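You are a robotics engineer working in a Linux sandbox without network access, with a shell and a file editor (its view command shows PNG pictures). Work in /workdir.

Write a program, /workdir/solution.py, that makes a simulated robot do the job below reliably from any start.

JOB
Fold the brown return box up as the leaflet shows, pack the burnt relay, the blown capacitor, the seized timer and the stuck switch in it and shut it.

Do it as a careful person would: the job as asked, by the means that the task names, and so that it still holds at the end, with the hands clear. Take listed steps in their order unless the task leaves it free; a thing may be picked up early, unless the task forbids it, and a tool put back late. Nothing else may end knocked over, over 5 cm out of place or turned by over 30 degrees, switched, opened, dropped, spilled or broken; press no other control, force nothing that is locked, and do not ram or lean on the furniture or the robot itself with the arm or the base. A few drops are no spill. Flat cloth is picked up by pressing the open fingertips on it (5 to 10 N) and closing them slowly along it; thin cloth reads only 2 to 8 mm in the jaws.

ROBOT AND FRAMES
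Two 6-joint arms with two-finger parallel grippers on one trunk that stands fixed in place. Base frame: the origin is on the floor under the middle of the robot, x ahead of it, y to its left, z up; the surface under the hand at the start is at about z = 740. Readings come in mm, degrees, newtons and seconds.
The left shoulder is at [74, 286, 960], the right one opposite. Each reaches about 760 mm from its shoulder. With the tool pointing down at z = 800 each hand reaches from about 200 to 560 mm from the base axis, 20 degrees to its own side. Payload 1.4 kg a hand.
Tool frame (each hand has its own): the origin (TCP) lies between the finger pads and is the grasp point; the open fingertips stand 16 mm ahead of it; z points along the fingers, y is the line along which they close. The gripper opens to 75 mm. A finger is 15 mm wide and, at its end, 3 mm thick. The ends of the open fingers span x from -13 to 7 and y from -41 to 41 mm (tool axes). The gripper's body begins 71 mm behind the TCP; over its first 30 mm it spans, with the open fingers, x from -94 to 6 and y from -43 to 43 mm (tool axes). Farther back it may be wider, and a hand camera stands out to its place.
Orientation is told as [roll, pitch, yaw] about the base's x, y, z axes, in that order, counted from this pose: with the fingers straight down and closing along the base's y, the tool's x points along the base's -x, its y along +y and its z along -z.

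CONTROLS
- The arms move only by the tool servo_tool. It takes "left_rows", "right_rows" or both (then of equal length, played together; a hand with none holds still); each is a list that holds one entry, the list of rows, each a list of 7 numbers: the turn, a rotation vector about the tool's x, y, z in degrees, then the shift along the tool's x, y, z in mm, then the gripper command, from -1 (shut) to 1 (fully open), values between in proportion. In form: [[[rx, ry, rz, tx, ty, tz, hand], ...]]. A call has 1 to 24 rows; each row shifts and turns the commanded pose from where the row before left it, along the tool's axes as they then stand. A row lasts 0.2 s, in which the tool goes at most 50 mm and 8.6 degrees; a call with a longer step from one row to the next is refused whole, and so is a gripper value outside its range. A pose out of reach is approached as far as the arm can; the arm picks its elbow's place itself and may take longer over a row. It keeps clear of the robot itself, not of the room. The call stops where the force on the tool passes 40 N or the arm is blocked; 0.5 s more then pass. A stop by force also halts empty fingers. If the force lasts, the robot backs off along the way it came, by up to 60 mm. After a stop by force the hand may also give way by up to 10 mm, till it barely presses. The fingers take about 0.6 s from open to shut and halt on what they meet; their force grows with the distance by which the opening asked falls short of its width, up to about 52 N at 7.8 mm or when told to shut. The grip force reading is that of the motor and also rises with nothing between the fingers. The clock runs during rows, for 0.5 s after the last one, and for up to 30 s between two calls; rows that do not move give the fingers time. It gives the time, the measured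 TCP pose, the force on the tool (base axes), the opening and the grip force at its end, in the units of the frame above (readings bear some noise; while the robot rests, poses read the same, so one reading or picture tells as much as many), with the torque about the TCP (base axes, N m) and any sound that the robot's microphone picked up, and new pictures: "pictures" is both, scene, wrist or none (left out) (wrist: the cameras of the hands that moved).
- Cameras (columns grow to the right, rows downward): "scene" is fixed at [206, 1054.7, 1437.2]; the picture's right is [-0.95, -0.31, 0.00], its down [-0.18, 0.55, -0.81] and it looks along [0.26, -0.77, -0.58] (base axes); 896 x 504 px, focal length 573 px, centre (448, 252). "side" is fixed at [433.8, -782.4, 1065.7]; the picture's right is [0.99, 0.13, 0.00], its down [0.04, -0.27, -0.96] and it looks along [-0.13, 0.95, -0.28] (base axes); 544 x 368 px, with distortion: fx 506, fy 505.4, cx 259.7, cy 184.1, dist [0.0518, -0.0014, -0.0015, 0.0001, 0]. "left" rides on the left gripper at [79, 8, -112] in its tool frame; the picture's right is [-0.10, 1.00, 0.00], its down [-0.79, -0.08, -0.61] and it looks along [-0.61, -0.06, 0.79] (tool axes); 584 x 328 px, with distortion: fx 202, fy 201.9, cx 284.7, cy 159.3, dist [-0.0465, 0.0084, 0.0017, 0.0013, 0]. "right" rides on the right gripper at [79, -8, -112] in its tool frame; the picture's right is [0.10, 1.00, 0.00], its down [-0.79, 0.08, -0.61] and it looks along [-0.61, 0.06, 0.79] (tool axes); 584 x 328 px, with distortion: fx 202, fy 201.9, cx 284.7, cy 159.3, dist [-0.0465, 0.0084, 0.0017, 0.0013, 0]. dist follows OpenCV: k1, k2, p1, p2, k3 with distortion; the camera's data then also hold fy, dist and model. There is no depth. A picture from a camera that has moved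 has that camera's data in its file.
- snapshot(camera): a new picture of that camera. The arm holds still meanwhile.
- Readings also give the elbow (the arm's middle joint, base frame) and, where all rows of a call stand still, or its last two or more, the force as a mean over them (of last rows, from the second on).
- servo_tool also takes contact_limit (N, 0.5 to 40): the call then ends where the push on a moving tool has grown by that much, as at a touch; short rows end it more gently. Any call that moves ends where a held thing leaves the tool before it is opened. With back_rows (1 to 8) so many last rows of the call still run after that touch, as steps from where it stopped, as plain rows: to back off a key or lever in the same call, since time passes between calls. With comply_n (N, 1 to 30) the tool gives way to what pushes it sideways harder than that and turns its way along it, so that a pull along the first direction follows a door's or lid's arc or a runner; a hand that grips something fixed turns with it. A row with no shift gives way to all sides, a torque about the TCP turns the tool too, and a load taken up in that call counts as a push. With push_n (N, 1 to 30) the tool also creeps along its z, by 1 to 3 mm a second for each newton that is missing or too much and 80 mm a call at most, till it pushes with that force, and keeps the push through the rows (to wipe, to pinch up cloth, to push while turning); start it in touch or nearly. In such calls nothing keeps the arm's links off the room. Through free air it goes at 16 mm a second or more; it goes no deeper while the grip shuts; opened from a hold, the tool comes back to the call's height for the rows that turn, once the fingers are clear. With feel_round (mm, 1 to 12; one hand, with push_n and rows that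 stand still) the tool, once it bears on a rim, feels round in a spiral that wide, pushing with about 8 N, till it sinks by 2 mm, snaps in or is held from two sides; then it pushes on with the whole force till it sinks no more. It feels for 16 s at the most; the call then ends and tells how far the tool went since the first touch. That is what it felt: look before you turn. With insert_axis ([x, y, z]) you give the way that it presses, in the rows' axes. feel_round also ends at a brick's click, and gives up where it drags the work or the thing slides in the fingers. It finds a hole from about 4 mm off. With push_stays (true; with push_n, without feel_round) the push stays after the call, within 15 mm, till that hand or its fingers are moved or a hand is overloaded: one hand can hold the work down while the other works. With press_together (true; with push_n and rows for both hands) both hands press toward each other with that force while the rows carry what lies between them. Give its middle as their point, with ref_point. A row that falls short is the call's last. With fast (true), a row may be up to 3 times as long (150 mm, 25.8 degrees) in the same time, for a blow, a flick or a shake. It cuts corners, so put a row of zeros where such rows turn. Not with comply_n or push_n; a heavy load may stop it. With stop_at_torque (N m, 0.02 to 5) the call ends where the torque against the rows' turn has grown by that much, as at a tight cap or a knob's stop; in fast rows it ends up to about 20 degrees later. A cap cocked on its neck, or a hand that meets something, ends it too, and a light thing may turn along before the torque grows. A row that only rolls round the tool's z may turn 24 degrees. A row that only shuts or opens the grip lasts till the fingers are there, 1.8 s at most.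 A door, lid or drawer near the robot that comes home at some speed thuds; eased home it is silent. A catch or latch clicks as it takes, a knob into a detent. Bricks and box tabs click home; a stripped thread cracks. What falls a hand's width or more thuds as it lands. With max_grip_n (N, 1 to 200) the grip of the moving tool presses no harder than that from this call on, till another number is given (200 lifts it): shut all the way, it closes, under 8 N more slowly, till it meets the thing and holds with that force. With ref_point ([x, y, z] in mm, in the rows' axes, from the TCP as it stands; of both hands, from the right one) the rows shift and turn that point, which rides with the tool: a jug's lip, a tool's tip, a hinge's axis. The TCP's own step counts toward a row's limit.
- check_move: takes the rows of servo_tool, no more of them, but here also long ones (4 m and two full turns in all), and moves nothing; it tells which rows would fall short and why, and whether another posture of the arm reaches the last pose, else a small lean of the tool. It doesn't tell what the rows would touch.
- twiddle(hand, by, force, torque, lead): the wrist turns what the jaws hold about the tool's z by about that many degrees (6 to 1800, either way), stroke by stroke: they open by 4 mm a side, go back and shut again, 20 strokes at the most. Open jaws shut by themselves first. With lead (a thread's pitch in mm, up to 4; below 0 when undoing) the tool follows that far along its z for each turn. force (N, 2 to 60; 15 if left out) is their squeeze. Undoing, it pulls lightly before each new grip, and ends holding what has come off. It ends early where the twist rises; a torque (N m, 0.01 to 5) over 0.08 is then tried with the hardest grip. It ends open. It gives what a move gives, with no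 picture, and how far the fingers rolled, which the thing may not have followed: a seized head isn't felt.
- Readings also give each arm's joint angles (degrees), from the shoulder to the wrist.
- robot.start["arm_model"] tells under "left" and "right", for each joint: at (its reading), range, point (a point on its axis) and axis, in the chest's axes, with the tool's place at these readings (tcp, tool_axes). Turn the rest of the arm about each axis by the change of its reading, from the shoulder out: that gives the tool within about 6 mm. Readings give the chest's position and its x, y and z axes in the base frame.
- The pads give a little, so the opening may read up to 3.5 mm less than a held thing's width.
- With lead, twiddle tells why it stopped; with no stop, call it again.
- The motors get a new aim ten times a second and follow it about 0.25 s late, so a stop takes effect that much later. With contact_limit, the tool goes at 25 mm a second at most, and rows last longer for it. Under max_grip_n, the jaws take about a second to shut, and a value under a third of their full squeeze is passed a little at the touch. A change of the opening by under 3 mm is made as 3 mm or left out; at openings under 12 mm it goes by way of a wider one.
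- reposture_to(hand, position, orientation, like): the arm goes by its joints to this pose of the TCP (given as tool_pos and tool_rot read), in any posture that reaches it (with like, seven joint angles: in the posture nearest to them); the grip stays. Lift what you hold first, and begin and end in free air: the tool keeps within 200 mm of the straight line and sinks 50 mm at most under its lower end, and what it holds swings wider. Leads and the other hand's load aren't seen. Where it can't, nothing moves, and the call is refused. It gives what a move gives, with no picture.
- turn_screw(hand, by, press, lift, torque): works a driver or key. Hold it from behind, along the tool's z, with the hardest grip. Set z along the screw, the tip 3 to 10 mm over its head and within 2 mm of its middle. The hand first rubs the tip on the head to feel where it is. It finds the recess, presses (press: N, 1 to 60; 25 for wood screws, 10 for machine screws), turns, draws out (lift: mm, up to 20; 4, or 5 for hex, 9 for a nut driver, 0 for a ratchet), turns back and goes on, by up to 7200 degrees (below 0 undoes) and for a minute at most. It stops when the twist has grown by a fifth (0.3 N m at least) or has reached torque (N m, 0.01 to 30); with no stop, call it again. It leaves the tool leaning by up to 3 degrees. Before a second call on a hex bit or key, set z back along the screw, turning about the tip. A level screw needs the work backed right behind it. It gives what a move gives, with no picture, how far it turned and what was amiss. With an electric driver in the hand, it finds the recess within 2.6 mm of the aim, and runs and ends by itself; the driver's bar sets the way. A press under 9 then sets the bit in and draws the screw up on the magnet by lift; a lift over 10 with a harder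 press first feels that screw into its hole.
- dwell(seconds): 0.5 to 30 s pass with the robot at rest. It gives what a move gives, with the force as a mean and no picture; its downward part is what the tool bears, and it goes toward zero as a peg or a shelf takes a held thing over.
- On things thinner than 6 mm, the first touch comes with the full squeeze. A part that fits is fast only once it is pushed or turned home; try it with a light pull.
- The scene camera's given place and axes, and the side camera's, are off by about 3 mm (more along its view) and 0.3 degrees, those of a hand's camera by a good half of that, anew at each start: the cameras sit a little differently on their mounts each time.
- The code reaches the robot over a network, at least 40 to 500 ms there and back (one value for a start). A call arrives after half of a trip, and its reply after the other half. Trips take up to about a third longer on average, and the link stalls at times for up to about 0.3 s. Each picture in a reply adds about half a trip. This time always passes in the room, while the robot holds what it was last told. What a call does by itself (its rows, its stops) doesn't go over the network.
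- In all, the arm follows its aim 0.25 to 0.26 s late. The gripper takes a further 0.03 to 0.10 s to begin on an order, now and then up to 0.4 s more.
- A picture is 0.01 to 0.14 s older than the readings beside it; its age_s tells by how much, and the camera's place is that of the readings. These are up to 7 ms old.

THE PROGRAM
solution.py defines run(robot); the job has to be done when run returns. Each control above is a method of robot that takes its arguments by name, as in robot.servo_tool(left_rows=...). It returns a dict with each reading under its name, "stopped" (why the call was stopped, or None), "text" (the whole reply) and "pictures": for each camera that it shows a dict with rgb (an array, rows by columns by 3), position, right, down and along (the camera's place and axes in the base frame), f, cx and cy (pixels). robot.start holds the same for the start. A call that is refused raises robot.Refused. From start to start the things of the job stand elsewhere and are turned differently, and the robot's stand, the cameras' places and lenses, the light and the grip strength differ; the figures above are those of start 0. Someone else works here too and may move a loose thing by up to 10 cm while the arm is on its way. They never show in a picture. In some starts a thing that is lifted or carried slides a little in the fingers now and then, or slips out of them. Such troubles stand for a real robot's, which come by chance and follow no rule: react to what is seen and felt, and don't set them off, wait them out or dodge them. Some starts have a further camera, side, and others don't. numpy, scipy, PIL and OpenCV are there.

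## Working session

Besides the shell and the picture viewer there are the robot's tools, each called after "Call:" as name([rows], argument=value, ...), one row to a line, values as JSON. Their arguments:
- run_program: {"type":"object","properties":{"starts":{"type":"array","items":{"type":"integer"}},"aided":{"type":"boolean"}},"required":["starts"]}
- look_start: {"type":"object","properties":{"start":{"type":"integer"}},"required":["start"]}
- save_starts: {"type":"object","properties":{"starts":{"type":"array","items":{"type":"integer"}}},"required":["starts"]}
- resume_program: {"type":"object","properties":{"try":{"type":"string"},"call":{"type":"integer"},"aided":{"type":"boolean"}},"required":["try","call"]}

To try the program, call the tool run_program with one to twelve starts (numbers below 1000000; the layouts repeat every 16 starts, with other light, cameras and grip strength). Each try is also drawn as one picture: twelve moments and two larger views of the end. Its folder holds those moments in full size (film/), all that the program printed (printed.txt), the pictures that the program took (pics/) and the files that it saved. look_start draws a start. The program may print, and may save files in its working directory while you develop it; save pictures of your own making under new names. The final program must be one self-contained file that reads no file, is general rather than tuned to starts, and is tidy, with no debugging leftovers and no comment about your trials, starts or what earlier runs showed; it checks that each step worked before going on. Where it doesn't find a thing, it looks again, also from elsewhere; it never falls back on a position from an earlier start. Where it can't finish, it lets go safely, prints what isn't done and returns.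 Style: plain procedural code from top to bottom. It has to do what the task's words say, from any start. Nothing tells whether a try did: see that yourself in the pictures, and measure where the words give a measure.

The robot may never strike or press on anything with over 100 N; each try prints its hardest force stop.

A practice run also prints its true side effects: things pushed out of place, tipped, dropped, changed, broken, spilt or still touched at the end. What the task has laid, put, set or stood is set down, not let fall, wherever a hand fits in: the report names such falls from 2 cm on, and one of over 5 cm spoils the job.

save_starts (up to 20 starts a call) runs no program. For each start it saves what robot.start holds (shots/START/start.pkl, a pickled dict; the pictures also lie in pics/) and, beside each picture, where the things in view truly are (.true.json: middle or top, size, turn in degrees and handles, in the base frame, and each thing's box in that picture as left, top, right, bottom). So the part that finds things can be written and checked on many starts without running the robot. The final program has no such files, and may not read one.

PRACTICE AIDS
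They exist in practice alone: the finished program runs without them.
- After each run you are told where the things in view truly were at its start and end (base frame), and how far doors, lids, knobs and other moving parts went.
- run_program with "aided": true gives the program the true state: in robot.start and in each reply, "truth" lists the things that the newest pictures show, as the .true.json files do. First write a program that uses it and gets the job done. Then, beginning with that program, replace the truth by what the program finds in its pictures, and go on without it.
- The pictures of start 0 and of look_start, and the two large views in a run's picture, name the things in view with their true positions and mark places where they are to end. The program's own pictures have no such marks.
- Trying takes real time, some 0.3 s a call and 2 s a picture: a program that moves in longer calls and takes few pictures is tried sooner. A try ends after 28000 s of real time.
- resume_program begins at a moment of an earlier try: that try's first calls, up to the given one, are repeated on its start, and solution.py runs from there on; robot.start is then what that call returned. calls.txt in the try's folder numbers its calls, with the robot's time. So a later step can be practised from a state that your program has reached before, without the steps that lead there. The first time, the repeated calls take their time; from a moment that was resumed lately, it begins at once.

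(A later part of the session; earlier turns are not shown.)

```bash
cd /workdir; cat p/c_look.py
```

```text
def merit(view, fit):
    return support(view, fit)[0]


def believable(view, fit):
    _, length, share = support(view, fit)
    return length > 12 and share > 0.65


def search(view, fit, spin, far):
    """Fits, within spin and far of the one given, whose shadows on the table cover most card and least else."""
    cell, half = 5, 76
    x, y = fit[:2] - far - cell * half
    size = 2 * (far + cell * half) + 1
    evidence = sample(view, (2 * view.card - 1) * view.free, table_grid(x, x + size, y, y + size, cell))
    found = []
    for change in np.arange(-spin, spin + 1, 5):
        trial = fit.copy()
        trial[FOLDS] += change
        shape = np.zeros((2 * half + 1, 2 * half + 1), np.uint8)
        for panel, R, t in zip(PANELS, *panel_frames(trial, view.pivot)):
            rays = np.array(panel[4], float) @ R[:, :2].T + t - view.position
            shadow = view.position + rays * ((TABLE - view.position[2]) / np.minimum(rays[:, 2:], -20))
            cv2.fillConvexPoly(shape, np.round((shadow - fit[:3])[:, 1::-1] / cell + half).astype(np.int32), 1)
        pattern = 2.0 * shape - cv2.dilate(shape, np.ones((9, 9)))
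        _, score, _, (j, i) = cv2.minMaxLoc(cv2.matchTemplate(evidence, pattern.astype(np.float32), cv2.TM_CCORR))
        trial[:2] += np.array([i, j]) * cell - far
        found.append((score, trial))
    return [trial for _, trial in sorted(found, key=lambda item: -item[0])[:5]]


def fit_view(view, shift=8, spin=1.5, unsure=()):
    """The best fit of the box near where it is believed to be; unsure gives folds with their ranges."""
    guess = S.fit.copy()
    guess[2:6] = TABLE + S.offset[view.camera][2], 0, 0, S.twist.get(view.camera, 0)
    tilt = (2, 3, 3, 2) if view.camera in HANDS else (1, 0.01, 0.01, 0.01)
    doubt = np.r_[shift, shift, tilt, spin, np.where(S.creased[1:], 3, 0.3)]
    loose = doubt.copy()
    ranges = [(FOLDS + NAMES.index(name), low, high) for name, low, high in unsure]
    for k, low, high in ranges:
        loose[k] = min(8, (high - low) / 4)

    def worth(fit):
        return merit(view, fit) - 0.5 * (((fit - guess) / doubt)[:FOLDS + 1] ** 2).sum() - 0.04 * np.abs(fit - guess).sum()

    def folded(fit, k, a):
        return np.r_[fit[:k], a, fit[k + 1:]]

    starts = [guess] + [folded(guess, k, a) for k, low, high in ranges[:1] for a in np.arange(low + 8, high, 20)]
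    fit = max([refine(view, start, start, loose) for start in starts], key=worth)
    if support(view, fit)[2] < 0.88:
        starts = [guess + np.pad(1.5 * shift * way(a)[:2], (0, len(guess) - 2)) for a in range(45, 360, 90)]
        fit = max([fit] + [refine(view, start, guess, loose) for start in starts], key=worth)
    for k, low, high in ranges:
        fit = max([folded(fit, k, a) for a in (fit[k], *np.arange(low, high + 1, 4))], key=worth)
        guess[k], doubt[k] = fit[k], 5
    return refine(view, fit, guess, doubt, (0.2, 0.1, 0.05)) if unsure else fit


def believe(fit):
    S.fit, S.origin, S.heading = fit, fit[:3], fit[FOLDS]
    S.U, S.V = way(S.heading - 90), way(S.heading)


def go_by(camera):
    """Shifts the believed place of the box to where a camera has it: each camera and its hand are a little off."""
    believe(np.r_[S.fit[:2] + S.offset[camera][:2] - S.offset[S.camera][:2], TABLE + S.offset[camera][2], S.fit[3:]])
    S.camera = camera


def adopt(fit, unsure):
    """Believes a fit's place of the box and, of its folds, those that were in doubt."""
    told = [name in [other for other, _, _ in unsure] for name in NAMES[1:]]
    believe(np.r_[fit[:FOLDS + 1], np.where(told, fit[FOLDS + 1:], S.fit[FOLDS + 1:])])


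def locate(view, spin=30, far=130):
    """Looks for the box farther afield in one view, if need be with the last folds otherwise. Tells whether it is there."""
    go_by(view.camera)
    before = S.fit
    trials = search(view, np.r_[S.fit[:3], 0, 0, 0, S.fit[FOLDS:]], spin, far)
    for unsure in ([], [(name, -60 * ('ear' in name), 112) for name in S.changed])[:1 + bool(S.changed)]:
        fits = []
        for S.fit in trials:
            fits.append(fit_view(view, 10, 4, unsure))
        fit = max(fits, key=lambda f: merit(view, f))
        if believable(view, fit):
            adopt(fit, unsure)
            return True
    believe(before)
    return False


def look(camera, shift=8, spin=1.5, unsure=()):
    """Takes a picture and finds the box as that camera has it; a box far from its place stops the step."""
    view = take_view(camera)
    share = (0.5 if camera in S.compared else 1) * (camera != S.camera)
    shift = shift if camera in S.compared else 16
    go_by(camera)
    before = S.fit
    fit = fit_view(view, shift, spin, unsure)
    if not believable(view, fit):
        if not locate(take_view('scene')):
            raise Trouble('the box was lost from sight')
        go_by(camera)
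        fit = fit_view(view, 14, 2, unsure)
    if believable(view, fit):
        adopt(fit, unsure)
    elif unsure or apart(S.origin, [before[:3]]) > 30:
        raise Trouble('the box is not as it should be')
    else:
        believe(before)
    if apart(S.origin, [before[:3]]) > 25 + 2 * shift:
        raise Trouble('the box has been moved')
    S.offset[camera] += (S.origin - before[:3]) * [share, share, 0]
    S.twist[camera] += 0.5 * (S.fit[5] - S.twist[camera])
    S.askew[camera] = S.fit[3:6].copy()
    S.compared.add(camera)
    return view


def find_again():
    """Looks for the box from above with each camera in turn."""
    for hand in HANDS:
        unpin(hand)
        rest(hand)
    spin = 40 if fold('back wall') > 20 else 90 if S.creased.any() else 180
    if locate(take_view('scene'), spin, 200):
        return
    for k, hand in product(range(3), HANDS[::-1]):
        go(hand, *lookout(hand, k), clear=200)
        if locate(take_view(hand), spin, 200):
            return
        rest(hand)
    raise Trouble('the box is not to be seen')


def lookout(hand, k=0):
    """A place, axes and opening from which a hand's camera sees much of the table."""
    x, y, lean = ((300, 150, 15), (410, 130, -5), (310, 340, 5))[k]
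    return np.array([x, -y * SIGN[hand], TABLE + 210]), upright(0, lean, (-1, 0, 0)), 75


def at(u, v, z=0):
    return S.origin + u * S.U + v * S.V + z * UP


def in_box(point):
    return np.array([S.U, S.V, UP]) @ (point - S.origin)


def fold(name):
    return S.fit[FOLDS + NAMES.index(name)]


def creased(name):
    return bool(S.creased[NAMES.index(name)])


def expect(name, angle):
    S.fit[FOLDS + NAMES.index(name)] = angle
    S.creased[NAMES.index(name)] = True
    S.changed = [other for other in NAMES if other == name or other in S.changed]


def on_panel(name, u, v, lift=0, folds=()):
    """Where a point of the flat blank is now, or would be with some folds at other angles."""
    fit = np.r_[S.fit[:3], 0, 0, 0, S.fit[FOLDS:]]
    for other, angle in dict(folds).items():
        fit[FOLDS + NAMES.index(other)] = angle
    R, t = panel_frames(fit, S.origin)
    return R[NAMES.index(name)] @ [u, v, lift] + t[NAMES.index(name)]


# ---------------------------------------------------------------- finding the parts

PARTS = {'burnt relay': (40, 32, (5, 8)),       # length, width, and the middle as told from the red label
         'blown capacitor': (47, 33, (0, 7)),
         'seized timer': (54, 44, (11, 11)),
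         'stuck switch': (42, 26, (0, 0))}
PART_TOP = 20.5


def righted(view, error):
    """The view with its camera turned back by the error found for it."""
    T = Rotation.from_rotvec(np.radians(error)).as_matrix().T
    return SimpleNamespace(**{**vars(view), 'position': view.pivot + T @ (view.position - view.pivot),
                              'right': T @ view.right, 'down': T @ view.down, 'along': T @ view.along})


def redness(colour):
    red, green, blue = np.moveaxis(colour, -1, 0)
    return (red - green - np.maximum(green - blue, 0)) / (red + green + 0.15)


def red_marks(view, x0, x1, y0, y1, height=PART_TOP):
    """Middle, direction, length and breadth of each red patch at the height of a part's top."""
    grid = table_grid(x0, x1, y0, y1, 1, height)
    red = cv2.GaussianBlur(sample(view, redness(view.colour) * view.free, grid), (0, 0), 1.5)
    cores = red > np.maximum(0.055, 0.5 * cv2.dilate(red, np.ones((25, 25))))
    count, labels, stats, _ = cv2.connectedComponentsWithStats(cores.astype(np.uint8))
    marks = []
    for k in range(1, count):
        if 45 < stats[k, 4] < 750:
            points = grid[labels == k]
            spreads, axes = np.linalg.eigh(np.cov(points[:, :2].T))
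            marks.append((points.mean(0), heading(axes[:, 1]), *np.sqrt(12 * np.abs(spreads[::-1]))))
    return marks


def patch(view, image, middle, yaw, xs, ys):
    x, y = np.meshgrid(xs, ys, indexing='ij')
    return sample(view, image, middle + x[..., None] * way(yaw) + y[..., None] * way(yaw + 90))


def outline_merit(view, middle, yaw, length, width):
    """How well a top of that size, lying there, is marked out by edges and free of them inside."""
    logs = np.log(patch(view, view.colour, middle, yaw, np.arange(-34, 35), np.arange(-34, 35)) + 0.08)
    a, b, total = round(length / 2), round(width / 2), 0
    for image, a, b in ((logs, a, b), (logs.transpose(1, 0, 2), b, a)):
        steps = np.tanh(5 * np.abs(image[3:] - image[:-3]).max(2))[:, 37 - b:32 + b]
        lines = np.percentile(steps, 30, axis=1)
        total += lines[31 - a:35 - a].max() + lines[31 + a:35 + a].max() - lines[37 - a:29 + a].mean()
    return total / 4


def parts_near(view, place, far=130, height=PART_TOP):
    """The parts that a close view shows round a place: name, middle and direction of each."""
    parts = []
    for label, yaw, length, breadth in red_marks(view, place[0] - far, place[0] + far,
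                                                 place[1] - far, place[1] + far, height):
        if not (17 < length < 38 and length > 1.5 * breadth):
            continue
        red, _, blue = np.median(patch(view, view.colour, label, yaw, np.arange(-16, 17), [-9, 9]), (0, 1))
        options = []
        for name, (long, wide, (dx, dy)) in PARTS.items():
            for a in yaw + np.array([0, -5, 5, 180, 175, 185]):
                middle = label + dx * way(a) + dy * way(a + 90)
                dot = redness(patch(view, view.colour, label, a, np.arange(23, 28), np.arange(18, 23))).mean() > 0.1
                sign = {'seized timer': 2 * dot - 1, 'stuck switch': 2 * (blue - red > 0.15 * (blue + red)) - 1}
                options.append((outline_merit(view, middle, a, long, wide) + 0.6 * sign.get(name, 0), name, middle, a))
        score, name, middle, a = max(options, key=lambda option: option[0])
        if score > 0.25:
            parts.append(SimpleNamespace(name=name, place=middle * [1, 1, 0] + TABLE * UP, yaw=a, size=PARTS[name][:2]))
    if height == PART_TOP and apart(place, [part.place for part in parts]) > 35:
        parts += lumps_near(view, place, parts)
    return sorted(parts, key=lambda part: apart(place, [part.place]))


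def lumps_near(view, place, parts):
    """Other things of a part's size, found by their sharp edges: after a fall a part may hide its label."""
    plain = view.free * (view.card < 0.7)
    for part in parts:
        corners = [part.place + turn(UP, part.yaw) @ (np.array([part.size[0] / 2 + 3, part.size[1] / 2 + 3, PART_TOP]) * corner)
                   for corner in product((-1, 1), (-1, 1), (0, 1))]
        cv2.fillConvexPoly(plain, cv2.convexHull(project(view, corners).astype(np.int32)), 0)
    grid = table_grid(max(place[0] - 110, 225), place[0] + 120, max(place[1] - 110, -375), place[1] + 120, 1, 13)
    light = sample(view, view.light, grid)
    (dx, dy), soft = (np.gradient(cv2.GaussianBlur(light, (0, 0), blur)) for blur in (1.2, 4))
    edges = (np.hypot(dx, dy) - 1.2 * np.hypot(*soft) > 0.018) & (cv2.erode(sample(view, plain, grid), np.ones((7, 7))) > 0.99)
    count, labels = cv2.connectedComponents(cv2.dilate(edges.astype(np.uint8), np.ones((11, 11))))
    lumps = []
    for own in (edges & (labels == k) for k in range(1, count)):
        yaw = np.angle(((dx + 1j * dy)[own] ** 4).sum(), deg=True) / 4
        axes = np.array([way(yaw), way(yaw + 90)])
        low, high = np.percentile(grid[own] @ axes.T, [1, 99], axis=0)
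        middle, size = (low + high) / 2 @ axes + TABLE * UP, high - low
        if own.sum() > 280 and 20 < min(size) and max(size) < 85 and apart(middle, [part.place for part in parts]) > 38:
            lumps.append(SimpleNamespace(name='fallen part', place=middle, yaw=yaw + 90 * (size[1] > size[0]), size=(54, 47)))
    return lumps


def spot_parts(views, right_end):
    """Rough places of the parts in distant views."""
    spots = []
    for view in views:
        for middle, _, length, _ in red_marks(view, 130, 780, right_end, 240):
            ring = patch(view, view.colour, middle, 0, [-45, 0, 45], [-45, 0, 45]).reshape(-1, 3)
            plain = (np.ptp(ring, axis=1) < 0.2 * ring.max(1)) & (ring.min(1) > 0.2)
            if length < 40 and plain.sum() >= 3 and on_free_ground(middle):
                spots.append((np.linalg.norm(middle - view.position) / view.f, middle - PART_TOP * UP))
    places = []
    for _, place in sorted(spots, key=lambda spot: spot[0]):
        if all(np.linalg.norm(place - other) > 42 for other in places):
            places.append(place)
    return places


def upright_view(view):
    """A hand camera's view, set right by the box if that is in it."""
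    fit = fit_view(view, 14, 0.5)
    return righted(view, fit[3:6]) if believable(view, fit) else view


def on_free_ground(points):
    """Whether points keep out of the far left of the table, where the leaflet stands, or within the blank's first place."""
    return (points[..., None, :2] <= S.bounds).all(-1).any(-1)
```

```bash
cd /workdir; cat p/d_parts.py
```

```text
# ---------------------------------------------------------------- moving the parts

GRASP = np.array([-4.0, 0.0, 6.0])      # the point of the tool that goes to a part's middle
THINNEST = 12       # the least that the jaws read with a part in them
PARKING = [np.array([x, y, TABLE]) for x in (621, 546) for y in (-335, -262)]
HANDOVER = [np.array([x, y, TABLE]) for x in (450, 380, 310, 510) for y in (-100, -170, -30)]
FLAT_STATION = (400, -10, 0)        # x, y and heading for the sides and ears
MAIN_STATION = (388, -170, 90)      # for the front wall, the flap, packing and shutting
WING_STATIONS = {'right': (310, -30, 0), 'left': (318, -66, 18)}


def off_blank(place, pose):
    """How far a place is from the flat blank when that lies at x, y and heading."""
    x, y, a = np.moveaxis(np.asarray(pose, float), -1, 0)
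    u = np.abs((place[0] - x) * sin(a) - (place[1] - y) * cos(a))
    v = (place[0] - x) * cos(a) + (place[1] - y) * sin(a)
    return np.min([np.hypot(np.maximum(u - half, 0), np.maximum(np.maximum(low - v, v - high), 0))
                   for half, low, high in ((141, -137, 134), (129, 134, 268), (88, -186, 324))], 0)


def box_pose():
    return np.array([*S.origin[:2], S.heading])


def survey():
    """Rough places of the parts, seen from the next pair of lookouts."""
    S.surveys += 1
    go_both(*(lookout(hand, (S.surveys - 1) % 3) for hand in HANDS), clear=200)
    views = [upright_view(take_view(hand)) for hand in HANDS] + [take_view('scene')]
    rest('left')
    return spot_parts(views, -365 if S.surveys < 3 else -480)


def inspect(place):
    """The parts round a place as a hand's camera shows them from close by, the nearest first."""
    hand = 'right' if np.linalg.norm(place - shoulder('right')) < 665 else 'left'
    out = (place - shoulder(hand)) * [1, 1, 0]
    spot = shoulder(hand) + unit(out) * np.clip(np.linalg.norm(out), 190, 560) + 95 * UP
    for shift, lean in product((0, 30, 60), (5, -10, 20, -25, 35)):
        R = upright(heading(out), lean, out)
        if reaches(hand, spot + [shift, 0, 0], R):
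            break
    if hand == 'left' or tip('left')[1] < 300:
        rest(OTHER[hand])
    go(hand, spot + [shift, 0, 0], R, 75)
    return parts_near(take_view(hand), place)


def choose_grip(part, goals, others):
    """A hand, tool axes and opening to take a part with, and the first goal that it can be set down at."""
    picks = []
    for hand, quarter, pitch in product(HANDS, (0, 180, 90, 270), range(-25, 46, 5)):
        yaw, gap = part.yaw + quarter, min(part.size[quarter % 180 == 0] + 28, 75)
        R = upright(yaw, pitch, way(yaw))
        corners = np.vstack([BULK - GRASP, [(0, side * (gap / 2 + 6), 10) for side in (-1, 1)]]) @ R.T
        room = min(apart(part.place + corner, others) for corner in corners if corner[2] < 22)
        if all(reaches(hand, part.place + z * UP, R, GRASP) for z in (12, 62)):
            misses = sum(np.trace(Q.T @ R) > 2.6 for Q in S.missed)
            cost = abs(pitch - 15) + 25 * (quarter % 180 > 0) + 6 * max(38 - room, 0) + 15 * misses
            picks.append((cost, hand, R, gap, pitch))
    for place, yaw, steepest in goals:
        for _, hand, R, gap, pitch in sorted(picks, key=lambda pick: pick[0]):
            Q = upright(yaw, pitch, way(yaw))
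            if pitch <= steepest and all(reaches(hand, place + z * UP, Q, GRASP) for z in (12, 62)):
                return hand, R, gap, place, Q
    return None


def draw_into_reach(part, others):
    """Presses the fingertips on a part that lies where it cannot be gripped, and draws it over the table."""
    hand = min(HANDS, key=lambda hand: apart(part.place, [shoulder(hand)]))
    out, top = part.place - shoulder(hand), PART_TOP * UP
    axes = [upright(heading(out) + roll * SIGN[hand], lean, out)
            for lean in (0, -15, 15, -30, 30, -40, 40, 45, 50, 55, 60) for roll in (0, 90)]
    axes += [upright(0, lean, (-1, 0, 0)) for lean in (20, 30, 40)]
    axes = [R for R in axes if all(reaches(hand, part.place + z * UP, R) for z in (15, 55))]
    pulls = [r * way(a) for r in (50, 80, 110) for a in range(0, 360, 15)]
    pulls = [pull for pull in pulls if axes and reaches(hand, part.place + pull + top, axes[0]) and all(
        S.room_at(part.place + k * pull) and apart(part.place + k * pull, others) > 55 for k in (0.5, 1))]
    if not pulls:
        raise Trouble('the %s is out of reach' % part.name)
    R, pull = axes[0], min(pulls, key=lambda pull: apart(part.place + pull, HANDOVER))
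    rest(OTHER[hand])
    go(hand, part.place + top + 35 * UP, R, 75, clear=70)
    seen = parts_near(take_view(hand), part.place, 70)
    if seen and apart(part.place, [seen[0].place]) < 28:
        start = seen[0].place + top + lag(hand) * [1, 1, 0]
        move(hand, [to(None, gap=0), to(start + 12 * UP, rows=4), pressing(hand, start, R, -4 * UP)], step=10)
        move(hand, [pressing(hand, start + k * pull, R, 2 * unit(pull) - 4 * UP) for k in (0, 0.5, 1)], step=12)
        part.place = tip(hand) * [1, 1, 0] + TABLE * UP
        move(hand, [to(tip(hand), R), to(tip(hand) + 60 * UP)])


def take_part(part, goals, others):
    """Picks a part up. Gives the hand and where to put it, or None if it is no longer or not yet held."""
    relays = [(place, heading(place - shoulder(hand)), 45) for hand in HANDS[::-1] for place in HANDOVER
              if apart(place, others + [part.place]) > 75 and S.room_at(place)]
    choice = choose_grip(part, goals + relays, others)
    if not choice:
        return draw_into_reach(part, others)
    hand, R, gap, goal, Q = choice
    if hand == 'left':
        rest('right')
    go(hand, part.place + 55 * UP, R, 75, GRASP, 70)
    seen = parts_near(take_view(hand), part.place, 70)
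    twist = wrap(seen[0].yaw - part.yaw, 180 if part.name in PARTS else 90) if seen else 90
    if abs(twist) > 20 or apart(part.place, [seen[0].place]) > 28:
        return None
    R = turn(UP, twist) @ R
    part.place = seen[0].place
    ahead = lag(hand, GRASP) * [1, 1, 0]
    move(hand, [to(part.place + ahead + 50 * UP, R, gap), to(part.place + ahead + 26 * UP),
                to(part.place + ahead + 6 * UP, rows=4)], GRASP, step=15)
    S.level = tip(hand, GRASP)[2] - TABLE
    settle(hand, part.place + S.level * UP, GRASP)
    widest = gap - 20 if len(S.missed) < 2 and gap < 75 else 75
    if THINNEST < grip(hand, 20) < widest and S.level < 27:
        S.carrying, S.missed = (hand, part.place, R), []
        if carry(hand, part.place + (S.level + 40) * UP, R, 0):
            return hand, goal, Q
    S.missed.append(R)
    release(hand, 75, 45 * UP)
    return None


def carry(hand, place, R, clear):
    """Takes the held part to a place. If it slips out, notes where it is to be looked for and tells so."""
    for _ in range(3):
        arrived = move(hand, route(hand, place, R, None, GRASP, clear), GRASP, step=25)
        if (opening(hand) if arrived else grip(hand, 20)) < THINNEST:
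            S.carrying = None
            S.spots.append(tip(hand, GRASP) * [1, 1, 0] + TABLE * UP)
            return False
        if np.linalg.norm(tip(hand, GRASP) - place) < 25:
            return True
    raise Trouble('the %s hand was stopped on its way' % hand)


def put_down(hand, place, R, clear):
    """Sets the held part down and lets it go. Tells whether it was held till then."""
    if not carry(hand, place + (S.level + 25) * UP, R, S.level + clear):
        return False
    move(hand, [to(place + lag(hand, GRASP) * [1, 1, 0] + (S.level - 12) * UP)], GRASP, step=7)
    S.carrying = None
    release(hand, np.clip(opening(hand) + 16, 35, 75), 60 * UP)
    return True


def park_parts():
    """Moves the parts out of the way, as far as there is room for them."""
    S.room_at = lambda place: off_blank(place, box_pose()) > 40
    for _ in range(30):
        if len(S.parked) == len(PARTS):
            return
        S.spots = [spot for spot in S.spots if apart(spot, S.parked) > 45]
        if not S.spots:
            S.spots = survey()
            continue
        S.spots.sort(key=lambda spot: (apart(spot, PARKING) > 70, off_blank(spot, FLAT_STATION), spot[0]))
        seen = [part for part in inspect(S.spots.pop(0)) if apart(part.place, S.parked) > 45]
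        if not seen:
            continue
        part = seen[0]
        S.spots = [other.place for other in seen[1:]] + [
            spot for spot in S.spots if apart(spot, [other.place for other in seen]) > 45]
        others = S.spots + S.parked
        free = [place for place in PARKING if apart(place, others) > 58 and S.room_at(place)]
        if not free:
            S.spots.append(part.place)
            return
        taken = take_part(part, [(free[0], 0, 45)], others)
        if not taken:
            S.spots.append(part.place)
        elif put_down(*taken, 44):
            (S.parked if taken[1] is free[0] else S.spots).append(taken[1])
    raise Trouble('only %d of the parts were found' % len(S.parked))


# ---------------------------------------------------------------- pushing the flat blank into place

MIDDLE, SPREAD = 65, 185        # v of the blank's centre of friction, and the radius at which that friction acts
OUTLINE = np.array([(side * u, v) for side in (-1, 1) for u, v in (
    (88, -186), (135, -132), (141, 0), (137, 128), (129, 190), (129, 260), (70, 324))], float)


def list_pushes():
    """Pushes on the blank's edge, which turn it, and drags on its face, which don't.

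    For each: the point that it acts on, the way in from the edge, the motion (u, v, turn) and its length."""
    edges = [((side * u, v), (-side * du, dv)) for side in (-1, 1) for u, vs, du, dv in (
        (140, (-105, -55, 0, 40, 65, 100), 1, 0), (128, (200, 240), 1, 0), (112, [-137], 0, 1),
        (65, [-184], 0, 1), (0, [-184], 0, 1), (108, [268], 0.35, -0.94), (45, [324], 0, -1)) for v in vs]
    pushes = []
    for (point, inward), slant, length in product(edges, (-22, 0, 22), (20, 45, 80, 130)):
        lever, (du, dv, _) = np.subtract(point, (0, MIDDLE)), way(heading(inward) + slant)
        spin = (lever[0] * dv - lever[1] * du) / SPREAD ** 2
        scale = length / np.hypot(du - spin * lever[1], dv + spin * lever[0])
        pushes.append((*point, *inward, du * scale, dv * scale, np.degrees(spin * scale), length))
    home = np.array([S.U, S.V])[:, :2] @ (FLAT_STATION - box_pose())[:2]
    shifts = [home] + [length * way(a)[:2] for length in (40, 85, 140) for a in range(0, 360, 24)]
    for point, shift in product(((0, 0), (0, 205), (-50, 0), (50, 0), (0, -55)), shifts):
        pushes.append((*point, 0, 0, *shift, 0, np.linalg.norm(shift)))
    return np.array(pushes)


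def placed(poses, points):
    """x and y of points (u, v) of the box when it lies at poses (x, y, heading)."""
    a, u, v = poses[..., 2], points[..., 0], points[..., 1]
    return poses[..., :2] + np.stack([u * sin(a) + v * cos(a), v * sin(a) - u * cos(a)], -1)


def pushed(poses, pushes, share=1.0):
    """The poses of the blank after a share of each push."""
    du, dv, spin = np.moveaxis(share * pushes[..., 4:7], -1, 0)
    middle = placed(poses, np.array([0, MIDDLE]))
    a = poses[..., 2] + spin / 2
    middle = middle + np.sinc(spin / 360)[..., None] * np.stack([du * sin(a) + dv * cos(a),
                                                                  dv * sin(a) - du * cos(a)], -1)
    turned = np.concatenate([middle, (a + spin / 2)[..., None]], -1)
    return np.concatenate([placed(turned, np.array([0, -MIDDLE])), turned[..., 2:]], -1)


def stroke(pushes):
    """How much farther than the blank the fingertip goes: in a drag it slips."""
    return np.where(pushes[..., 2:4].any(-1, keepdims=True), 1, 1.35)


def misplaced(poses, station):
    """How far poses are from a station; up to 1 will do."""
    off = poses - np.array(station)
    return np.sqrt((off[..., 0] / 20) ** 2 + (off[..., 1] / 25) ** 2 + (wrap(off[..., 2]) / 8) ** 2)


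def pushing_hand(start, end):
    """For the ways of a fingertip: whether the left hand is the one to go them, and whether it can."""
    far = [np.maximum(*(np.linalg.norm(p - shoulder(hand)[:2], axis=-1) for p in (start, end))) for hand in HANDS]
    near = [np.minimum(*(np.linalg.norm(p - shoulder(hand)[:2], axis=-1) for p in (start, end))) for hand in HANDS]
    away = [np.maximum((unit(end - start) * unit(end - shoulder(hand)[:2])).sum(-1), 0) for hand in HANDS]
    cost = [np.where((n > 190) & (f < 570 - 110 * a ** 2), np.abs(f - 350), 999) for n, f, a in zip(near, far, away)]
    return cost[0] < cost[1], np.minimum(*cost) < 999


def plan_push(futile):
    """The first of a few pushes that take the blank to its station, clear of the leaflet, the parts and the edge."""
    pushes, poses, firsts, costs = list_pushes(), box_pose()[None], np.array([-1]), np.zeros(1)
    corners = placed(poses[0], OUTLINE)
    best = (np.inf, None)
    for _ in range(6):
        i, k = np.indices((len(poses), len(pushes))).reshape(2, -1)
        ends = pushed(poses[i], pushes[k])
        start = placed(poses[i], pushes[k, :2] - 30 * pushes[k, 2:4])
        end = placed(pushed(poses[i], pushes[k], stroke(pushes[k])), pushes[k, :2])
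        good = pushing_hand(start, end)[1] & on_free_ground(start + 35) & on_free_ground(end + 35)
        good &= np.minimum(start[:, 0], end[:, 0]) > max(S.near_edge, 255)
        for point in futile:
            good &= (firsts[i] >= 0) | (pushes[k, :2] != point).any(1)
        for place in S.parked + S.spots:
            good &= np.minimum(*(np.linalg.norm(p - place[:2], axis=1) for p in (start, end))) > 55
        i, k, ends = i[good], k[good], ends[good]
        cost = costs[i] + 1 + pushes[k, 7] / 250
        order = np.argsort(cost + 0.4 * misplaced(ends, FLAT_STATION))[:6000]
        i, k, ends, cost = i[order], k[order], ends[order], cost[order]
        good = np.ones(len(i), bool)
        for between in (pushed(poses[i], pushes[k], 0.5), ends):
            points = placed(between[:, None], OUTLINE)
            good &= on_free_ground(points).all(1) & (points[..., 0].max(1) < max(790, corners[:, 0].max()))
            good &= points[..., 0].min(1) > min(150, corners[:, 0].min() - 10)
            for place in S.parked + S.spots:
                good &= off_blank(place, between) > min(42, off_blank(place, box_pose()) - 3)
        _, kept = np.unique(np.round(ends[good] / [20, 20, 8]), axis=0, return_index=True)
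        kept = np.flatnonzero(good)[np.sort(kept)[:120]]
        if not len(kept):
            break
        poses, firsts, costs = ends[kept], np.where(firsts[i[kept]] < 0, k[kept], firsts[i[kept]]), cost[kept]
        totals = costs + 2 * np.maximum(misplaced(poses, FLAT_STATION) - 0.5, 0)
        best = min(best, (totals.min(), firsts[totals.argmin()]))
        if best[0] < costs.min() + 1:
            break
    if best[1] is None:
        raise Trouble('the blank cannot be pushed into place')
    return pushes[best[1]]


def push_points(push):
    """The way of the fingertip through a push or a drag."""
    points = [placed(box_pose(), push[:2] - 30 * push[2:4])]
    points += [placed(pushed(box_pose(), push, share * stroke(push)), push[:2] + 4 * push[2:4])
               for share in (0.05, 0.25, 0.5, 0.75, 1)]
    return [np.array([*point, TABLE]) for point in points]


def sliding_axes(hand, point, onward):
    """Tool axes for a fingertip that slides over the table. It must not lean into its way, or it would jam."""
    out = unit(point - shoulder(hand))
    side = np.cross(UP, out)
    lean = np.interp(np.linalg.norm(point - shoulder(hand)), [400, 570], [0, 30]) * out
    for most in (18, 9, 0):
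        tilt = lean - np.clip((lean @ onward + 4) * (side @ onward) / ((side @ onward) ** 2 + 0.05), -most, most) * side + 0.01 * out
        R = upright(heading(out), np.linalg.norm(tilt), tilt)
        if reaches(hand, point, R):
            break
    return swing_to_reach(hand, R[:, 1], [(point, R), (point + 60 * UP, R)]) @ R


def push_blank():
    """Takes the flat blank to its station, with a fingertip that slides on the table or presses on the card."""
    futile = []
    for _ in range(24):
        if misplaced(box_pose(), FLAT_STATION) < 1.15:
            return
        push = plan_push(futile)
        points = push_points(push)
        onward = unit(points[-1] - points[0])
        hand = 'left' if pushing_hand(points[0][:2], points[-1][:2])[0] else 'right'
        axes = [sliding_axes(hand, point, onward) for point in points]
        rest(OTHER[hand])
        go(hand, points[0] + 70 * UP, axes[0], 0, clear=70)
        look(hand)
        before, points, ahead = box_pose(), push_points(push), lag(hand) * [1, 1, 0]
        move(hand, [to(points[0] + ahead + 18 * UP), to(points[0] + ahead - 9 * UP, rows=4)])
        depth = (tip(hand)[2] - TABLE) * UP
        path = [pressing(hand, point + depth, R, 2.5 * onward - 3 * UP) for point, R in zip(points, axes)]
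        move(hand, path, step=14)
        short = np.clip((points[-1] - tip(hand)) @ onward, 0, 35)
        if short > 10:
            move(hand, [to(path[-1][0] + short * onward + 2 * UP)], step=14)
        move(hand, [to(tip(hand) - 4 * onward + 15 * UP, axes[-1]), to(tip(hand) - 10 * onward + 90 * UP)])
        S.fit[[0, 1, FOLDS]] = pushed(before, push)
        if not locate(take_view('scene'), 25, 130):
            find_again()
        go_by(hand)
        moved = np.linalg.norm(placed(box_pose(), push[:2]) - placed(before, push[:2]))
        futile = futile + [push[:2]] if moved < 0.3 * push[7] else []
    raise Trouble('the blank would not go into place')


def first_look():
    """Finds the blank, and roughly the parts, in the first pictures."""
    if not locate(S.first_views[0], 180, 230):
        find_again()
    corners = placed(box_pose(), OUTLINE)
    S.bounds = np.vstack([corners + 12, (474, 9999), (9999, 215)])
    far_left = table_grid(475, 800, 285, 560, 12)
    S.board = far_left[~on_free_ground(far_left)]       # where the foot of the leaflet's board may be
    S.near_edge = corners[:, 0].min() + 15
    S.spots = spot_parts(S.first_views[:1] + [upright_view(view) for view in S.first_views[1:]], -365)


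def clear_table():
    """Parks the parts and pushes the blank to where both hands reach it."""
    rest('left')
    park_parts()
    if not locate(take_view('scene')):
        find_again()
    push_blank()
    park_parts()
    if len(S.parked) < len(PARTS):
        raise Trouble('there is no room to put the parts aside')
```

```bash
cd /workdir; ./sl | cut -c1-330; grep -h "left the" runs/06[4-8]*/log.txt | cut -c1-260 | sort | uniq -c | sort -rn | head -30
```

```text
===== 17 shut the lid after call 432
433 go_both r13 L(1,354,58) e(1,4,3) F(0,-1,2) o74 R(-2,-140,73) e(-2,0,-2) F(-3,1,1) o31 
434     lean_lid_over>look right TRUE FL=52 LW=93 RW=94 box(388,-173,741,88 t0)
        FIT BW=29 LID=6 FL=48 LW=92 RW=93 box(379,-173,735,88) err(-2,1,2) off(-3,-20,-4) good 0.98 of 78 [8, 1.5, [('back wall', 10, 90), ('lid', -12, 80)]]
435     lean_lid_over>look left TRUE FL=52 LW=93 RW=94 box(388,-173,741,88 t0)
        FIT BW=29 LID=6 FL=48 LW=92 RW=93 box(384,-170,739,88) err(1,-2,-3) off(2,-16,0) good 0.69 of 31 
436 move_both r6 L(-2,267,47) e(0,5,3) F(0,0,2) o74 R(-5,-91,22) e(-2,-3,-4) F(2,0,-1) o0 FL=52 LW=93 RW=94 BW=32 box(388,-173,741,88 t0)
437 move_both r18 L(-7,53,74) e(5,16,-15) F(0,5,2) o74 R(-5,-83,27) e(0,-8,-5) F(-1,-3,0) o0 BW=90 LID=44 LW=93 RW=94 box(386,-172,741,89 t0)
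438 move_both r4 L(-8,44,65) e(5,19,-13) F(-1,4,0) o74 R(-5,-84,27) e(0,-9,-6) F(0,-2,0) o0 BW=90 LID=65 FL=51 LW=93 box(386,-173,741,90 t0)
439 move_both r11 L(-8,45,64) e(6,-2,7) F(0,2,2) o74 R(0,-151,105) e(0,-2,-1) F(0,1,0) o60 BW=90 LID=65 FL=51 LW=93 RW=94 box(386,-173,741,90 t0)
440     lean_lid_over>look right TRUE BW=90 LID=65 FL=51 LW=93 RW=94 box(386,-173,741,90 t0)
        FIT BW=90 LID=66 FL=48 LW=92 RW=93 box(373,-172,735,89) err(-2,1,3) off(-6,-19,-4) good 0.98 of 42 [8, 1.5, [('lid', 42, 78)]]
441 tuck_flap r7 R(-1,-94,73) e(-1,-2,-1) F(2,-3,-1) o60 BW=90 FL=51 LID=65 LW=93 box(386,-173,741,90 t0)
442 move_both r3 L(3,47,68) e(7,1,5) F(1,0,2) o74 R(-2,-90,66) e(1,-3,2) F(-1,0,1) o60 FL=53 BW=90 LID=66 LW=93 box(386,-173,741,90 t0)
443 move_both r3 L(2,46,66) e(6,6,-1) F(0,1,2) o74 R(-3,-83,62) e(2,-5,2) F(0,-4,-1) o60 FL=63 BW=90 LID=68 LW=93 box(386,-173,741,90 t0)
444 move_both r3 L(2,45,68) e(8,22,-15) F(0,5,2) o74 R(-3,-76,60) e(5,-8,0) F(1,-5,-2) o60 FL=80 BW=90 LID=67 LW=93 box(385,-174,741,90 t0)
445 move_both r5 L(1,42,70) e(14,55,-51) F(0,11,1) o75 R(-4,-72,61) e(13,-21,-5) F(0,-8,0) o60 FL=88 BW=90 LID=66 LW=93 box(385,-174,741,90 t0)
446 move_both r3 L(0,42,68) e(12,60,-53) F(-1,13,2) o75 R(-7,-71,49) e(19,-25,-10) F(2,-11,-1) o42 FL=105 BW=90 LID=70 LW=93 box(383,-173,741,89 t0)
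447 move_both r3 L(0,40,66) e(10,67,-54) F(-1,14,2) o75 R(-7,-71,41) e(24,-31,-16) F(2,-12,0) o28 FL=109 BW=90 LID=75 LW=93 box(383,-172,741,89 t0)
448 move_both r3 L(1,39,64) e(10,72,-54) F(-3,17,3) o75 R(-6,-71,39) e(27,-39,-15) F(3,-14,1) o22 FL=111 BW=91 LID=79 LW=93 box(383,-172,742,89 t0)
449 move_both r12 L(2,41,64) e(13,0,31) F(1,0,1) o74 R(-4,-79,37) e(2,29,-59) F(-1,-1,2) o22 FL=104 BW=87 LID=84 LW=93 box(384,-176,741,88 t0) 
      !! ['stopped in row 4 (right hand): the held thing left the tool; the commanded pose is now the measured one']
450 go r8 R(-1,-75,94) e(-1,-10,-3) F(-3,0,0) o24 
451 shut_lid r9 R(1,-59,50) e(3,-2,15) F(-1,-1,10) o24 FL=85 BW=88 LID=95 LW=93 box(386,-176,741,89 t0)
452 move_both r6 L(4,78,139) e(0,-6,-2) F(1,-2,0) o74 R(1,-59,50) e(4,-1,15) F(0,-2,10) o24 FL=85 LID=95 LW=93 BW=88 RW=94 box(386,-176,741,89 t0)
453 shut_lid r9 R(-1,-94,109) e(-1,1,-3) F(0,0,0) o24 FL=85 BW=88 LID=95 LW=93 box(386,-176,741,89 t0)
454 go r24 L(-167,591,186) e(4,1,-9) F(2,1,1) o38 
455 lid_is_shut r8 R(-1,-212,90) e(-1,1,0) F(-1,2,1) o75 
456     lid_is_shut>lid_is_shut right TRUE FL=85 LID=95 LW=93 RW=94 box(386,-176,741,89 t0)
        FIT SHUT True BW=89 LID=91 FL=90 LW=92 RW=93 box(371,-177,735,88) err(-3,0,2) off(-6,-19,-4) good 0.95 of 47
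457 go r10 R(-147,-249,195) e(-1,1,0) F(0,0,0) o47 
##### The box is folded, packed and shut.
##### 17:432/48s  real 221
     15       !! ['stopped in row 2 (right hand): the held thing left the tool; the commanded pose is now the measured one']
      3       !! ['stopped in row 3 (right hand): the held thing left the tool; the commanded pose is now the measured one']
      2       !! ['stopped in row 1 (right hand): the held thing left the tool; the commanded pose is now the measured one']
      1       !! ['stopped in row 6 (right hand): the held thing left the tool; the commanded pose is now the measured one']
      1       !! ['stopped in row 4 (right hand): the held thing left the tool; the commanded pose is now the measured one']
      1       !! ['stopped in row 12 (left hand): the held thing left the tool; the commanded pose is now the measured one']
```

```bash
cd /workdir; cat p/b_see.py
```

```text
# ---------------------------------------------------------------- the blank

def block(u0, u1, v0, v1):
    return [(u0, v0), (u1, v0), (u1, v1), (u0, v1)]


def list_panels():
    """Name, parent, a point of the crease, the way out from it and the outline, all as it lies flat."""
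    panels = [('floor', None, (0, 0), (0, 1), block(-91.5, 91.5, -81.5, 81.5)),
              ('front wall', 'floor', (0, -81.7), (0, -1), block(-92.5, 92.5, -130.8, -81.7)),
              ('wall top', 'front wall', (0, -130.8), (0, -1), block(-88, 88, -137.4, -130.8)),
              ('inner wall', 'wall top', (0, -137.4), (0, -1), block(-86.5, 86.5, -183.5, -137.4)),
              ('back wall', 'floor', (0, 81.5), (0, 1), block(-90, 90, 81.5, 130.4)),
              ('lid', 'back wall', (0, 130.4), (0, 1), block(-86.7, 86.7, 130.4, 283.7)),
              ('flap', 'lid', (0, 283.7), (0, 1), [(-82, 283.7), (82, 283.7), (70, 324), (-70, 324)])]
    for side, s in SIGN.items():
        for name, parent, (u, v), (du, dv), outline in (
                ('side', 'floor', (91.5, 0), (1, 0), block(91.5, 140.5, -78.3, 78.3)),
                ('front ear', side + ' side', (0, -78.3), (0, -1), [(95.5, -137), (129, -137), (138.5, -119),
                                                                    (138.5, -78.3), (95.5, -78.3)]),
                ('back ear', side + ' side', (0, 78.3), (0, 1), [(94.5, 78.3), (139, 78.3), (139, 115),
                                                                 (128, 134), (94.5, 134)]),
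                ('wing', 'lid', (86.7, 0), (1, 0), [(86.7, 136), (104, 145), (118, 161), (128.5, 182),
                                                    (128.5, 260), (86.7, 276)])):
            panels.append((side + ' ' + name, parent, (s * u, v), (s * du, dv),
                           [(s * a, b) for a, b in outline[::s]]))
    return panels


def list_edges():
    """Points along all outlines with their panel and direction, and each outline as half planes."""
    owner, points, along, fences = [], [], [], np.zeros((len(PANELS), 8, 3))
    for k, panel in enumerate(PANELS):
        corners = np.c_[panel[4], np.zeros(len(panel[4]))]
        for j, (a, b) in enumerate(zip(corners, np.roll(corners, -1, 0))):
            n = max(1, round(np.linalg.norm(b - a) / 7))
            out = np.cross(unit(b - a), UP)
            fences[k, j] = out[0], out[1], -out @ a
            owner += [k] * n
            points += [a + (b - a) * (i + 0.5) / n for i in range(n)]
            along += [unit(b - a)] * n
    return np.array(owner), np.array(points), np.array(along), fences


def line_of(name):
    """A panel and all that it hangs on."""
    return [] if name is None else [name] + line_of(PANELS[NAMES.index(name)][1])


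PANELS = list_panels()
NAMES = [panel[0] for panel in PANELS]
OWNER, EDGE, EDGE_WAY, FENCES = list_edges()
HANGS_ON = np.array([[other in line_of(name) for other in NAMES] for name in NAMES])
CREASE = np.array([(*panel[2], 0) for panel in PANELS], float)
AXIS = np.cross([(*panel[3], 0) for panel in PANELS], UP)
FOLDS = 6       # a fit's figures: x, y, z of the box, the camera's turn, the box's heading, the folds


def panel_frames(fit, pivot):
    """Turn and shift that take each panel from the flat blank to where a camera sees it."""
    turns = Rotation.from_rotvec(AXIS * np.radians(fit[FOLDS:])[:, None]).as_matrix()
    error = Rotation.from_rotvec(np.radians(fit[3:6])).as_matrix()
    R, t = [error @ turn(UP, fit[FOLDS] - 90)], [pivot + error @ (fit[:3] + 1.5 * UP - pivot)]
    for k in range(1, len(PANELS)):
        j = NAMES.index(PANELS[k][1])
        R.append(R[j] @ turns[k])
        t.append(t[j] + R[j] @ (CREASE[k] - turns[k] @ CREASE[k]))
    return np.array(R), np.array(t)


def first_hits(R, t, eye, rays):
    """The nearest panel on each ray (-1 for none) and how far off it is."""
    start = np.einsum('kji,kj->ki', R, eye - t)
    local = np.einsum('kji,nj->kni', R, rays)
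    far = -start[:, None, 2] / (local[..., 2] + 1e-9)
    points = start[:, None] + far[..., None] * local
    points[..., 2] = 1
    far[((points @ FENCES.transpose(0, 2, 1)).max(2) > 0.4) | (far < 0)] = 1e6
    return np.where(far.min(0) < 1e6, far.argmin(0), -1), far.min(0)


# ---------------------------------------------------------------- pictures

def project(view, points):
    """Column and row of points; far outside the picture for those that the camera cannot see."""
    d = np.asarray(points, float) - view.position
    z = d @ view.along
    x, y = d @ view.right / np.maximum(z, 1), d @ view.down / np.maximum(z, 1)
    r2 = np.minimum(x * x + y * y, 6)
    k1, k2, p1, p2, k3 = view.dist
    g = 1 + r2 * (k1 + r2 * (k2 + r2 * k3))
    x, y = x * g + 2 * p1 * x * y + p2 * (r2 + 2 * x * x), y * g + p1 * (r2 + 2 * y * y) + 2 * p2 * x * y
    pixels = np.stack([view.f * x + view.cx - 0.5, view.fy * y + view.cy - 0.5], -1)
    return np.where((z > 1)[..., None], np.clip(pixels, -9000, 9000), -9000).astype(np.float32)


def sample(view, image, points):
    """The image's values at a grid of points; 0 outside it."""
    return cv2.remap(image, project(view, points), None, cv2.INTER_LINEAR)


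def robot_hulls(hand, margin):
    """Convex clouds of points that cover a hand and its arm."""
    p, R = read_pose(hand)
    _, _, at, _ = arm_pose(hand, joints(hand))
    half = opening(hand) / 2
    hulls = [[(x, s * (half + y), z) for x, z, thick in ((7, 17, 3), (-7, 17, 3), (9, -72, 26), (-82, -72, 26))
              for y in (0, thick)] for s in (-1, 1)]
    hulls.append([(x, y, z) for x in (-96, 4) for y in (-52, 52) for z in (-65, -101)])
    hulls = [p + np.array(hull, float) @ R.T for hull in hulls]
    balls = unit([(x, y, z) for x in (-1, 0, 1) for y in (-1, 0, 1) for z in (-1, 0, 1) if x or y or z])
    hulls = [(hull[:, None] + margin * balls).reshape(-1, 3) for hull in hulls]
    if margin > 3:
        neck, eye = p + R @ [-44, 0, -115], p + R @ [85, 0, -122]
        for a, b, radius in ((neck, at[4], 42), (neck, eye, 16), (eye, eye, 26), (at[3], at[3], 55),
                             (at[3], at[2], 45), (at[2], at[1], 50), (at[1], at[0], 60)):
            hulls.append(np.vstack([a + (radius + margin) * balls, b + (radius + margin) * balls]))
    return hulls


def table_grid(x0, x1, y0, y1, step, height=0):
    x, y = np.meshgrid(np.arange(x0, x1, step), np.arange(y0, y1, step), indexing='ij')
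    return np.stack([x, y, np.full(x.shape, TABLE + height)], -1)


def make_view(camera, picture):
    """A picture with its camera's data, and maps of what is free of the robot and what is card."""
    view = SimpleNamespace(camera=camera, **{'fy': picture['f'], 'dist': np.zeros(5), **picture})
    view.pivot = tip(camera) if camera in HANDS else np.array(view.position, float)
    view.free = np.ones(view.rgb.shape[:2], np.float32)
    for hand in HANDS:
        for hull in robot_hulls(hand, 2 if hand == camera else 8):
            hull = hull[(hull - view.position) @ view.along > 25]
            if len(hull) > 2:
                cv2.fillConvexPoly(view.free, cv2.convexHull(project(view, hull).astype(np.int32)), 0)
    rgb = cv2.GaussianBlur(view.rgb.astype(np.float32), (0, 0), 0.7)
    grid = table_grid(300, 720, -450, 300, 6)
    seen = sample(view, rgb, grid)[sample(view, view.free, grid) > 0.99]
    seen = seen if len(seen) > 200 else rgb.reshape(-1, 3)
    warmth = (seen[:, 0] - seen[:, 2]) / (seen[:, 0] + seen[:, 2] + 12)
    grey = seen[warmth < max(0.1, np.percentile(warmth, 10))]
    white = np.median(grey[grey.sum(1) >= np.median(grey.sum(1))], 0)
    view.colour = rgb / white
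    red, blue = view.colour[..., 0], view.colour[..., 2]
    view.card = np.clip(((red - blue) / (red + blue + 0.08) - 0.03) / 0.12, 0, 1)
    view.light = np.log(view.colour.mean(2) + 0.08)
    return view


def take_view(camera):
    return make_view(camera, S.robot.snapshot(camera=camera)['pictures'][camera])


# ---------------------------------------------------------------- fitting the box to a picture

def visible_edges(view, fit):
    """The outline points that a view should show. Their normals are a pixel long and point off the card."""
    R, t = panel_frames(fit, view.pivot)
    points = np.einsum('nij,nj->ni', R[OWNER], EDGE) + t[OWNER]
    keep = np.flatnonzero(sample(view, view.free, points[None])[0] > 0.99)
    far = np.linalg.norm(points[keep] - view.position, axis=1)
    keep = keep[first_hits(R, t, view.position, unit(points[keep] - view.position))[1] > far - 6]
    points, owner = points[keep], OWNER[keep]
    rays = unit(points - view.position)
    pixel = ((points - view.position) @ view.along / view.f)[:, None]
    along = np.einsum('nij,nj->ni', R[owner], EDGE_WAY[keep])
    normal = unit(np.cross(along, rays) + 1e-9)
    a, b = (first_hits(R, t, view.position, unit(points + s * normal * (2.5 * pixel + 2) - view.position))[0]
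            for s in (-1, 1))
    faces = [R[k, :, 2] * np.sign((R[k, :, 2] * rays).sum(1))[:, None] for k in (a, b)]
    rim = (a < 0) != (b < 0)
    ridge = (a >= 0) & (b >= 0) & ((faces[0] * faces[1]).sum(1) < 0.75)
    normal[a < 0] *= -1
    points = points + normal * (1.5 * rim * np.abs((R[owner, :, 2] * normal).sum(1)))[:, None]
    use = rim | ridge
    return SimpleNamespace(points=points[use], normal=(normal * pixel)[use], along=(along * pixel)[use],
                           owner=owner[use], rim=rim[use], R=R, t=t)


def edge_strength(view, edges, reach):
    """How much each place along each normal, up to reach pixels either way, looks like its edge."""
    steps = np.arange(-reach - 2, reach + 3)[:, None]
    line = edges.points[:, None] + steps * edges.normal[:, None]
    maps = np.dstack([view.card, view.light, view.free])
    card, light, free = np.moveaxis(
        sum(sample(view, maps, line + s * edges.along[:, None]) for s in (-1.5, 0, 1.5)) / 3, 2, 0)
    rim = (card[:, :-4] + card[:, 1:-3] - card[:, 3:-1] - card[:, 4:]) / 2
    ridge = np.tanh(3.5 * np.abs(light[:, 1:-3] - light[:, 3:-1])) * np.minimum(card[:, :-4], card[:, 4:])
    strength = np.where(edges.rim[:, None], np.maximum(rim, 0), 0.8 * ridge)
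    return strength * (np.minimum(free[:, :-4], free[:, 4:]) > 0.99)


def edge_slopes(view, fit, edges):
    """By how many pixels each edge point moves along its normal for each of the fit's figures."""
    normal = edges.normal / (edges.normal ** 2).sum(1)[:, None]
    axes = np.einsum('kij,kj->ki', edges.R, np.vstack([UP, AXIS[1:]]))
    pivots = np.einsum('kij,kj->ki', edges.R, CREASE) + edges.t
    folds = (np.cross(edges.points[:, None] - pivots, normal[:, None]) * axes).sum(2) * HANGS_ON[edges.owner]
    return np.hstack([normal, np.radians(np.cross(edges.points - view.pivot, normal)), np.radians(folds)])


def refine(view, start, guess, doubt, narrowing=(1, 0.7, 0.45, 0.3, 0.2, 0.1, 0.05, 0.02)):
    """Moves a fit from start till the model's edges lie on the picture's, held back by guess and doubt."""
    fit = start
    for k in narrowing:
        edges = visible_edges(view, fit)
        if len(edges.rim) < 8:
            break
        J = edge_slopes(view, fit, edges)
        width = np.clip(1.3 * k * np.linalg.norm(J * doubt, axis=1), 1.5, 16)
        reach = int(2 * width.max()) + 1
        steps = np.arange(-reach, reach + 1)
        strength = edge_strength(view, edges, reach)
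        liked = strength * np.exp(-0.5 * (steps / width[:, None]) ** 2)
        near = strength ** 3 * (np.abs(steps - steps[liked.argmax(1)][:, None]) <= 2)
        offset = near @ steps / (near.sum(1) + 1e-9)
        trust = np.clip(2 * near.max(1) ** (1 / 3) - 0.4, 0, 1) * (liked.max(1) > 0.05)
        trust *= np.where(edges.rim, 1, 0.5) / (2 + width ** 2 / 4)
        change = np.zeros(len(fit))
        for scale in (1.5, 0.8, 0.5):
            weight = trust / (1 + ((offset - J @ change) / (scale * width + 0.4)) ** 2) ** 2
            A = J.T @ (weight[:, None] * J) + np.diag(doubt ** -2.0)
            change = np.linalg.solve(A, J.T @ (weight * offset) + (guess - fit) / doubt ** 2)
        fit = fit + change
    return fit


def support(view, fit):
    """How well a picture bears a fit out: in all, as a length of rim, and as a share of the rim that can show.

    Beyond the bare table the ground may be as brown as the card."""
    edges = visible_edges(view, fit)
    if edges.rim.sum() < 8:
        return 0, 0, 0
    good = np.clip(edge_strength(view, edges, 1).max(1) / 0.5, 0, 1)
    rays = edges.points - view.position
    gaps = np.linalg.norm(np.cross(rays[:, None], unit(rays)), axis=2)
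    weight = 1 / np.maximum(1 - gaps / 7, 0).sum(1)
    x, y, _ = (view.position + rays * (TABLE - view.position[2]) / np.minimum(rays[:, 2:], -1)).T
    off_table = (x < 305) | (x > 760) | (y < -380) | (x > 470) & (y > 280)
    merged = off_table & (sample(view, view.card, (edges.points + 3 * edges.normal)[None])[0] > 0.5)
    rim = weight * edges.rim * np.where(merged, good + 0.01, 1)
    return weight @ np.where(edges.rim, good - 0.4, 0.6 * (good - 0.15)), rim @ good, rim @ good / rim.sum()
```

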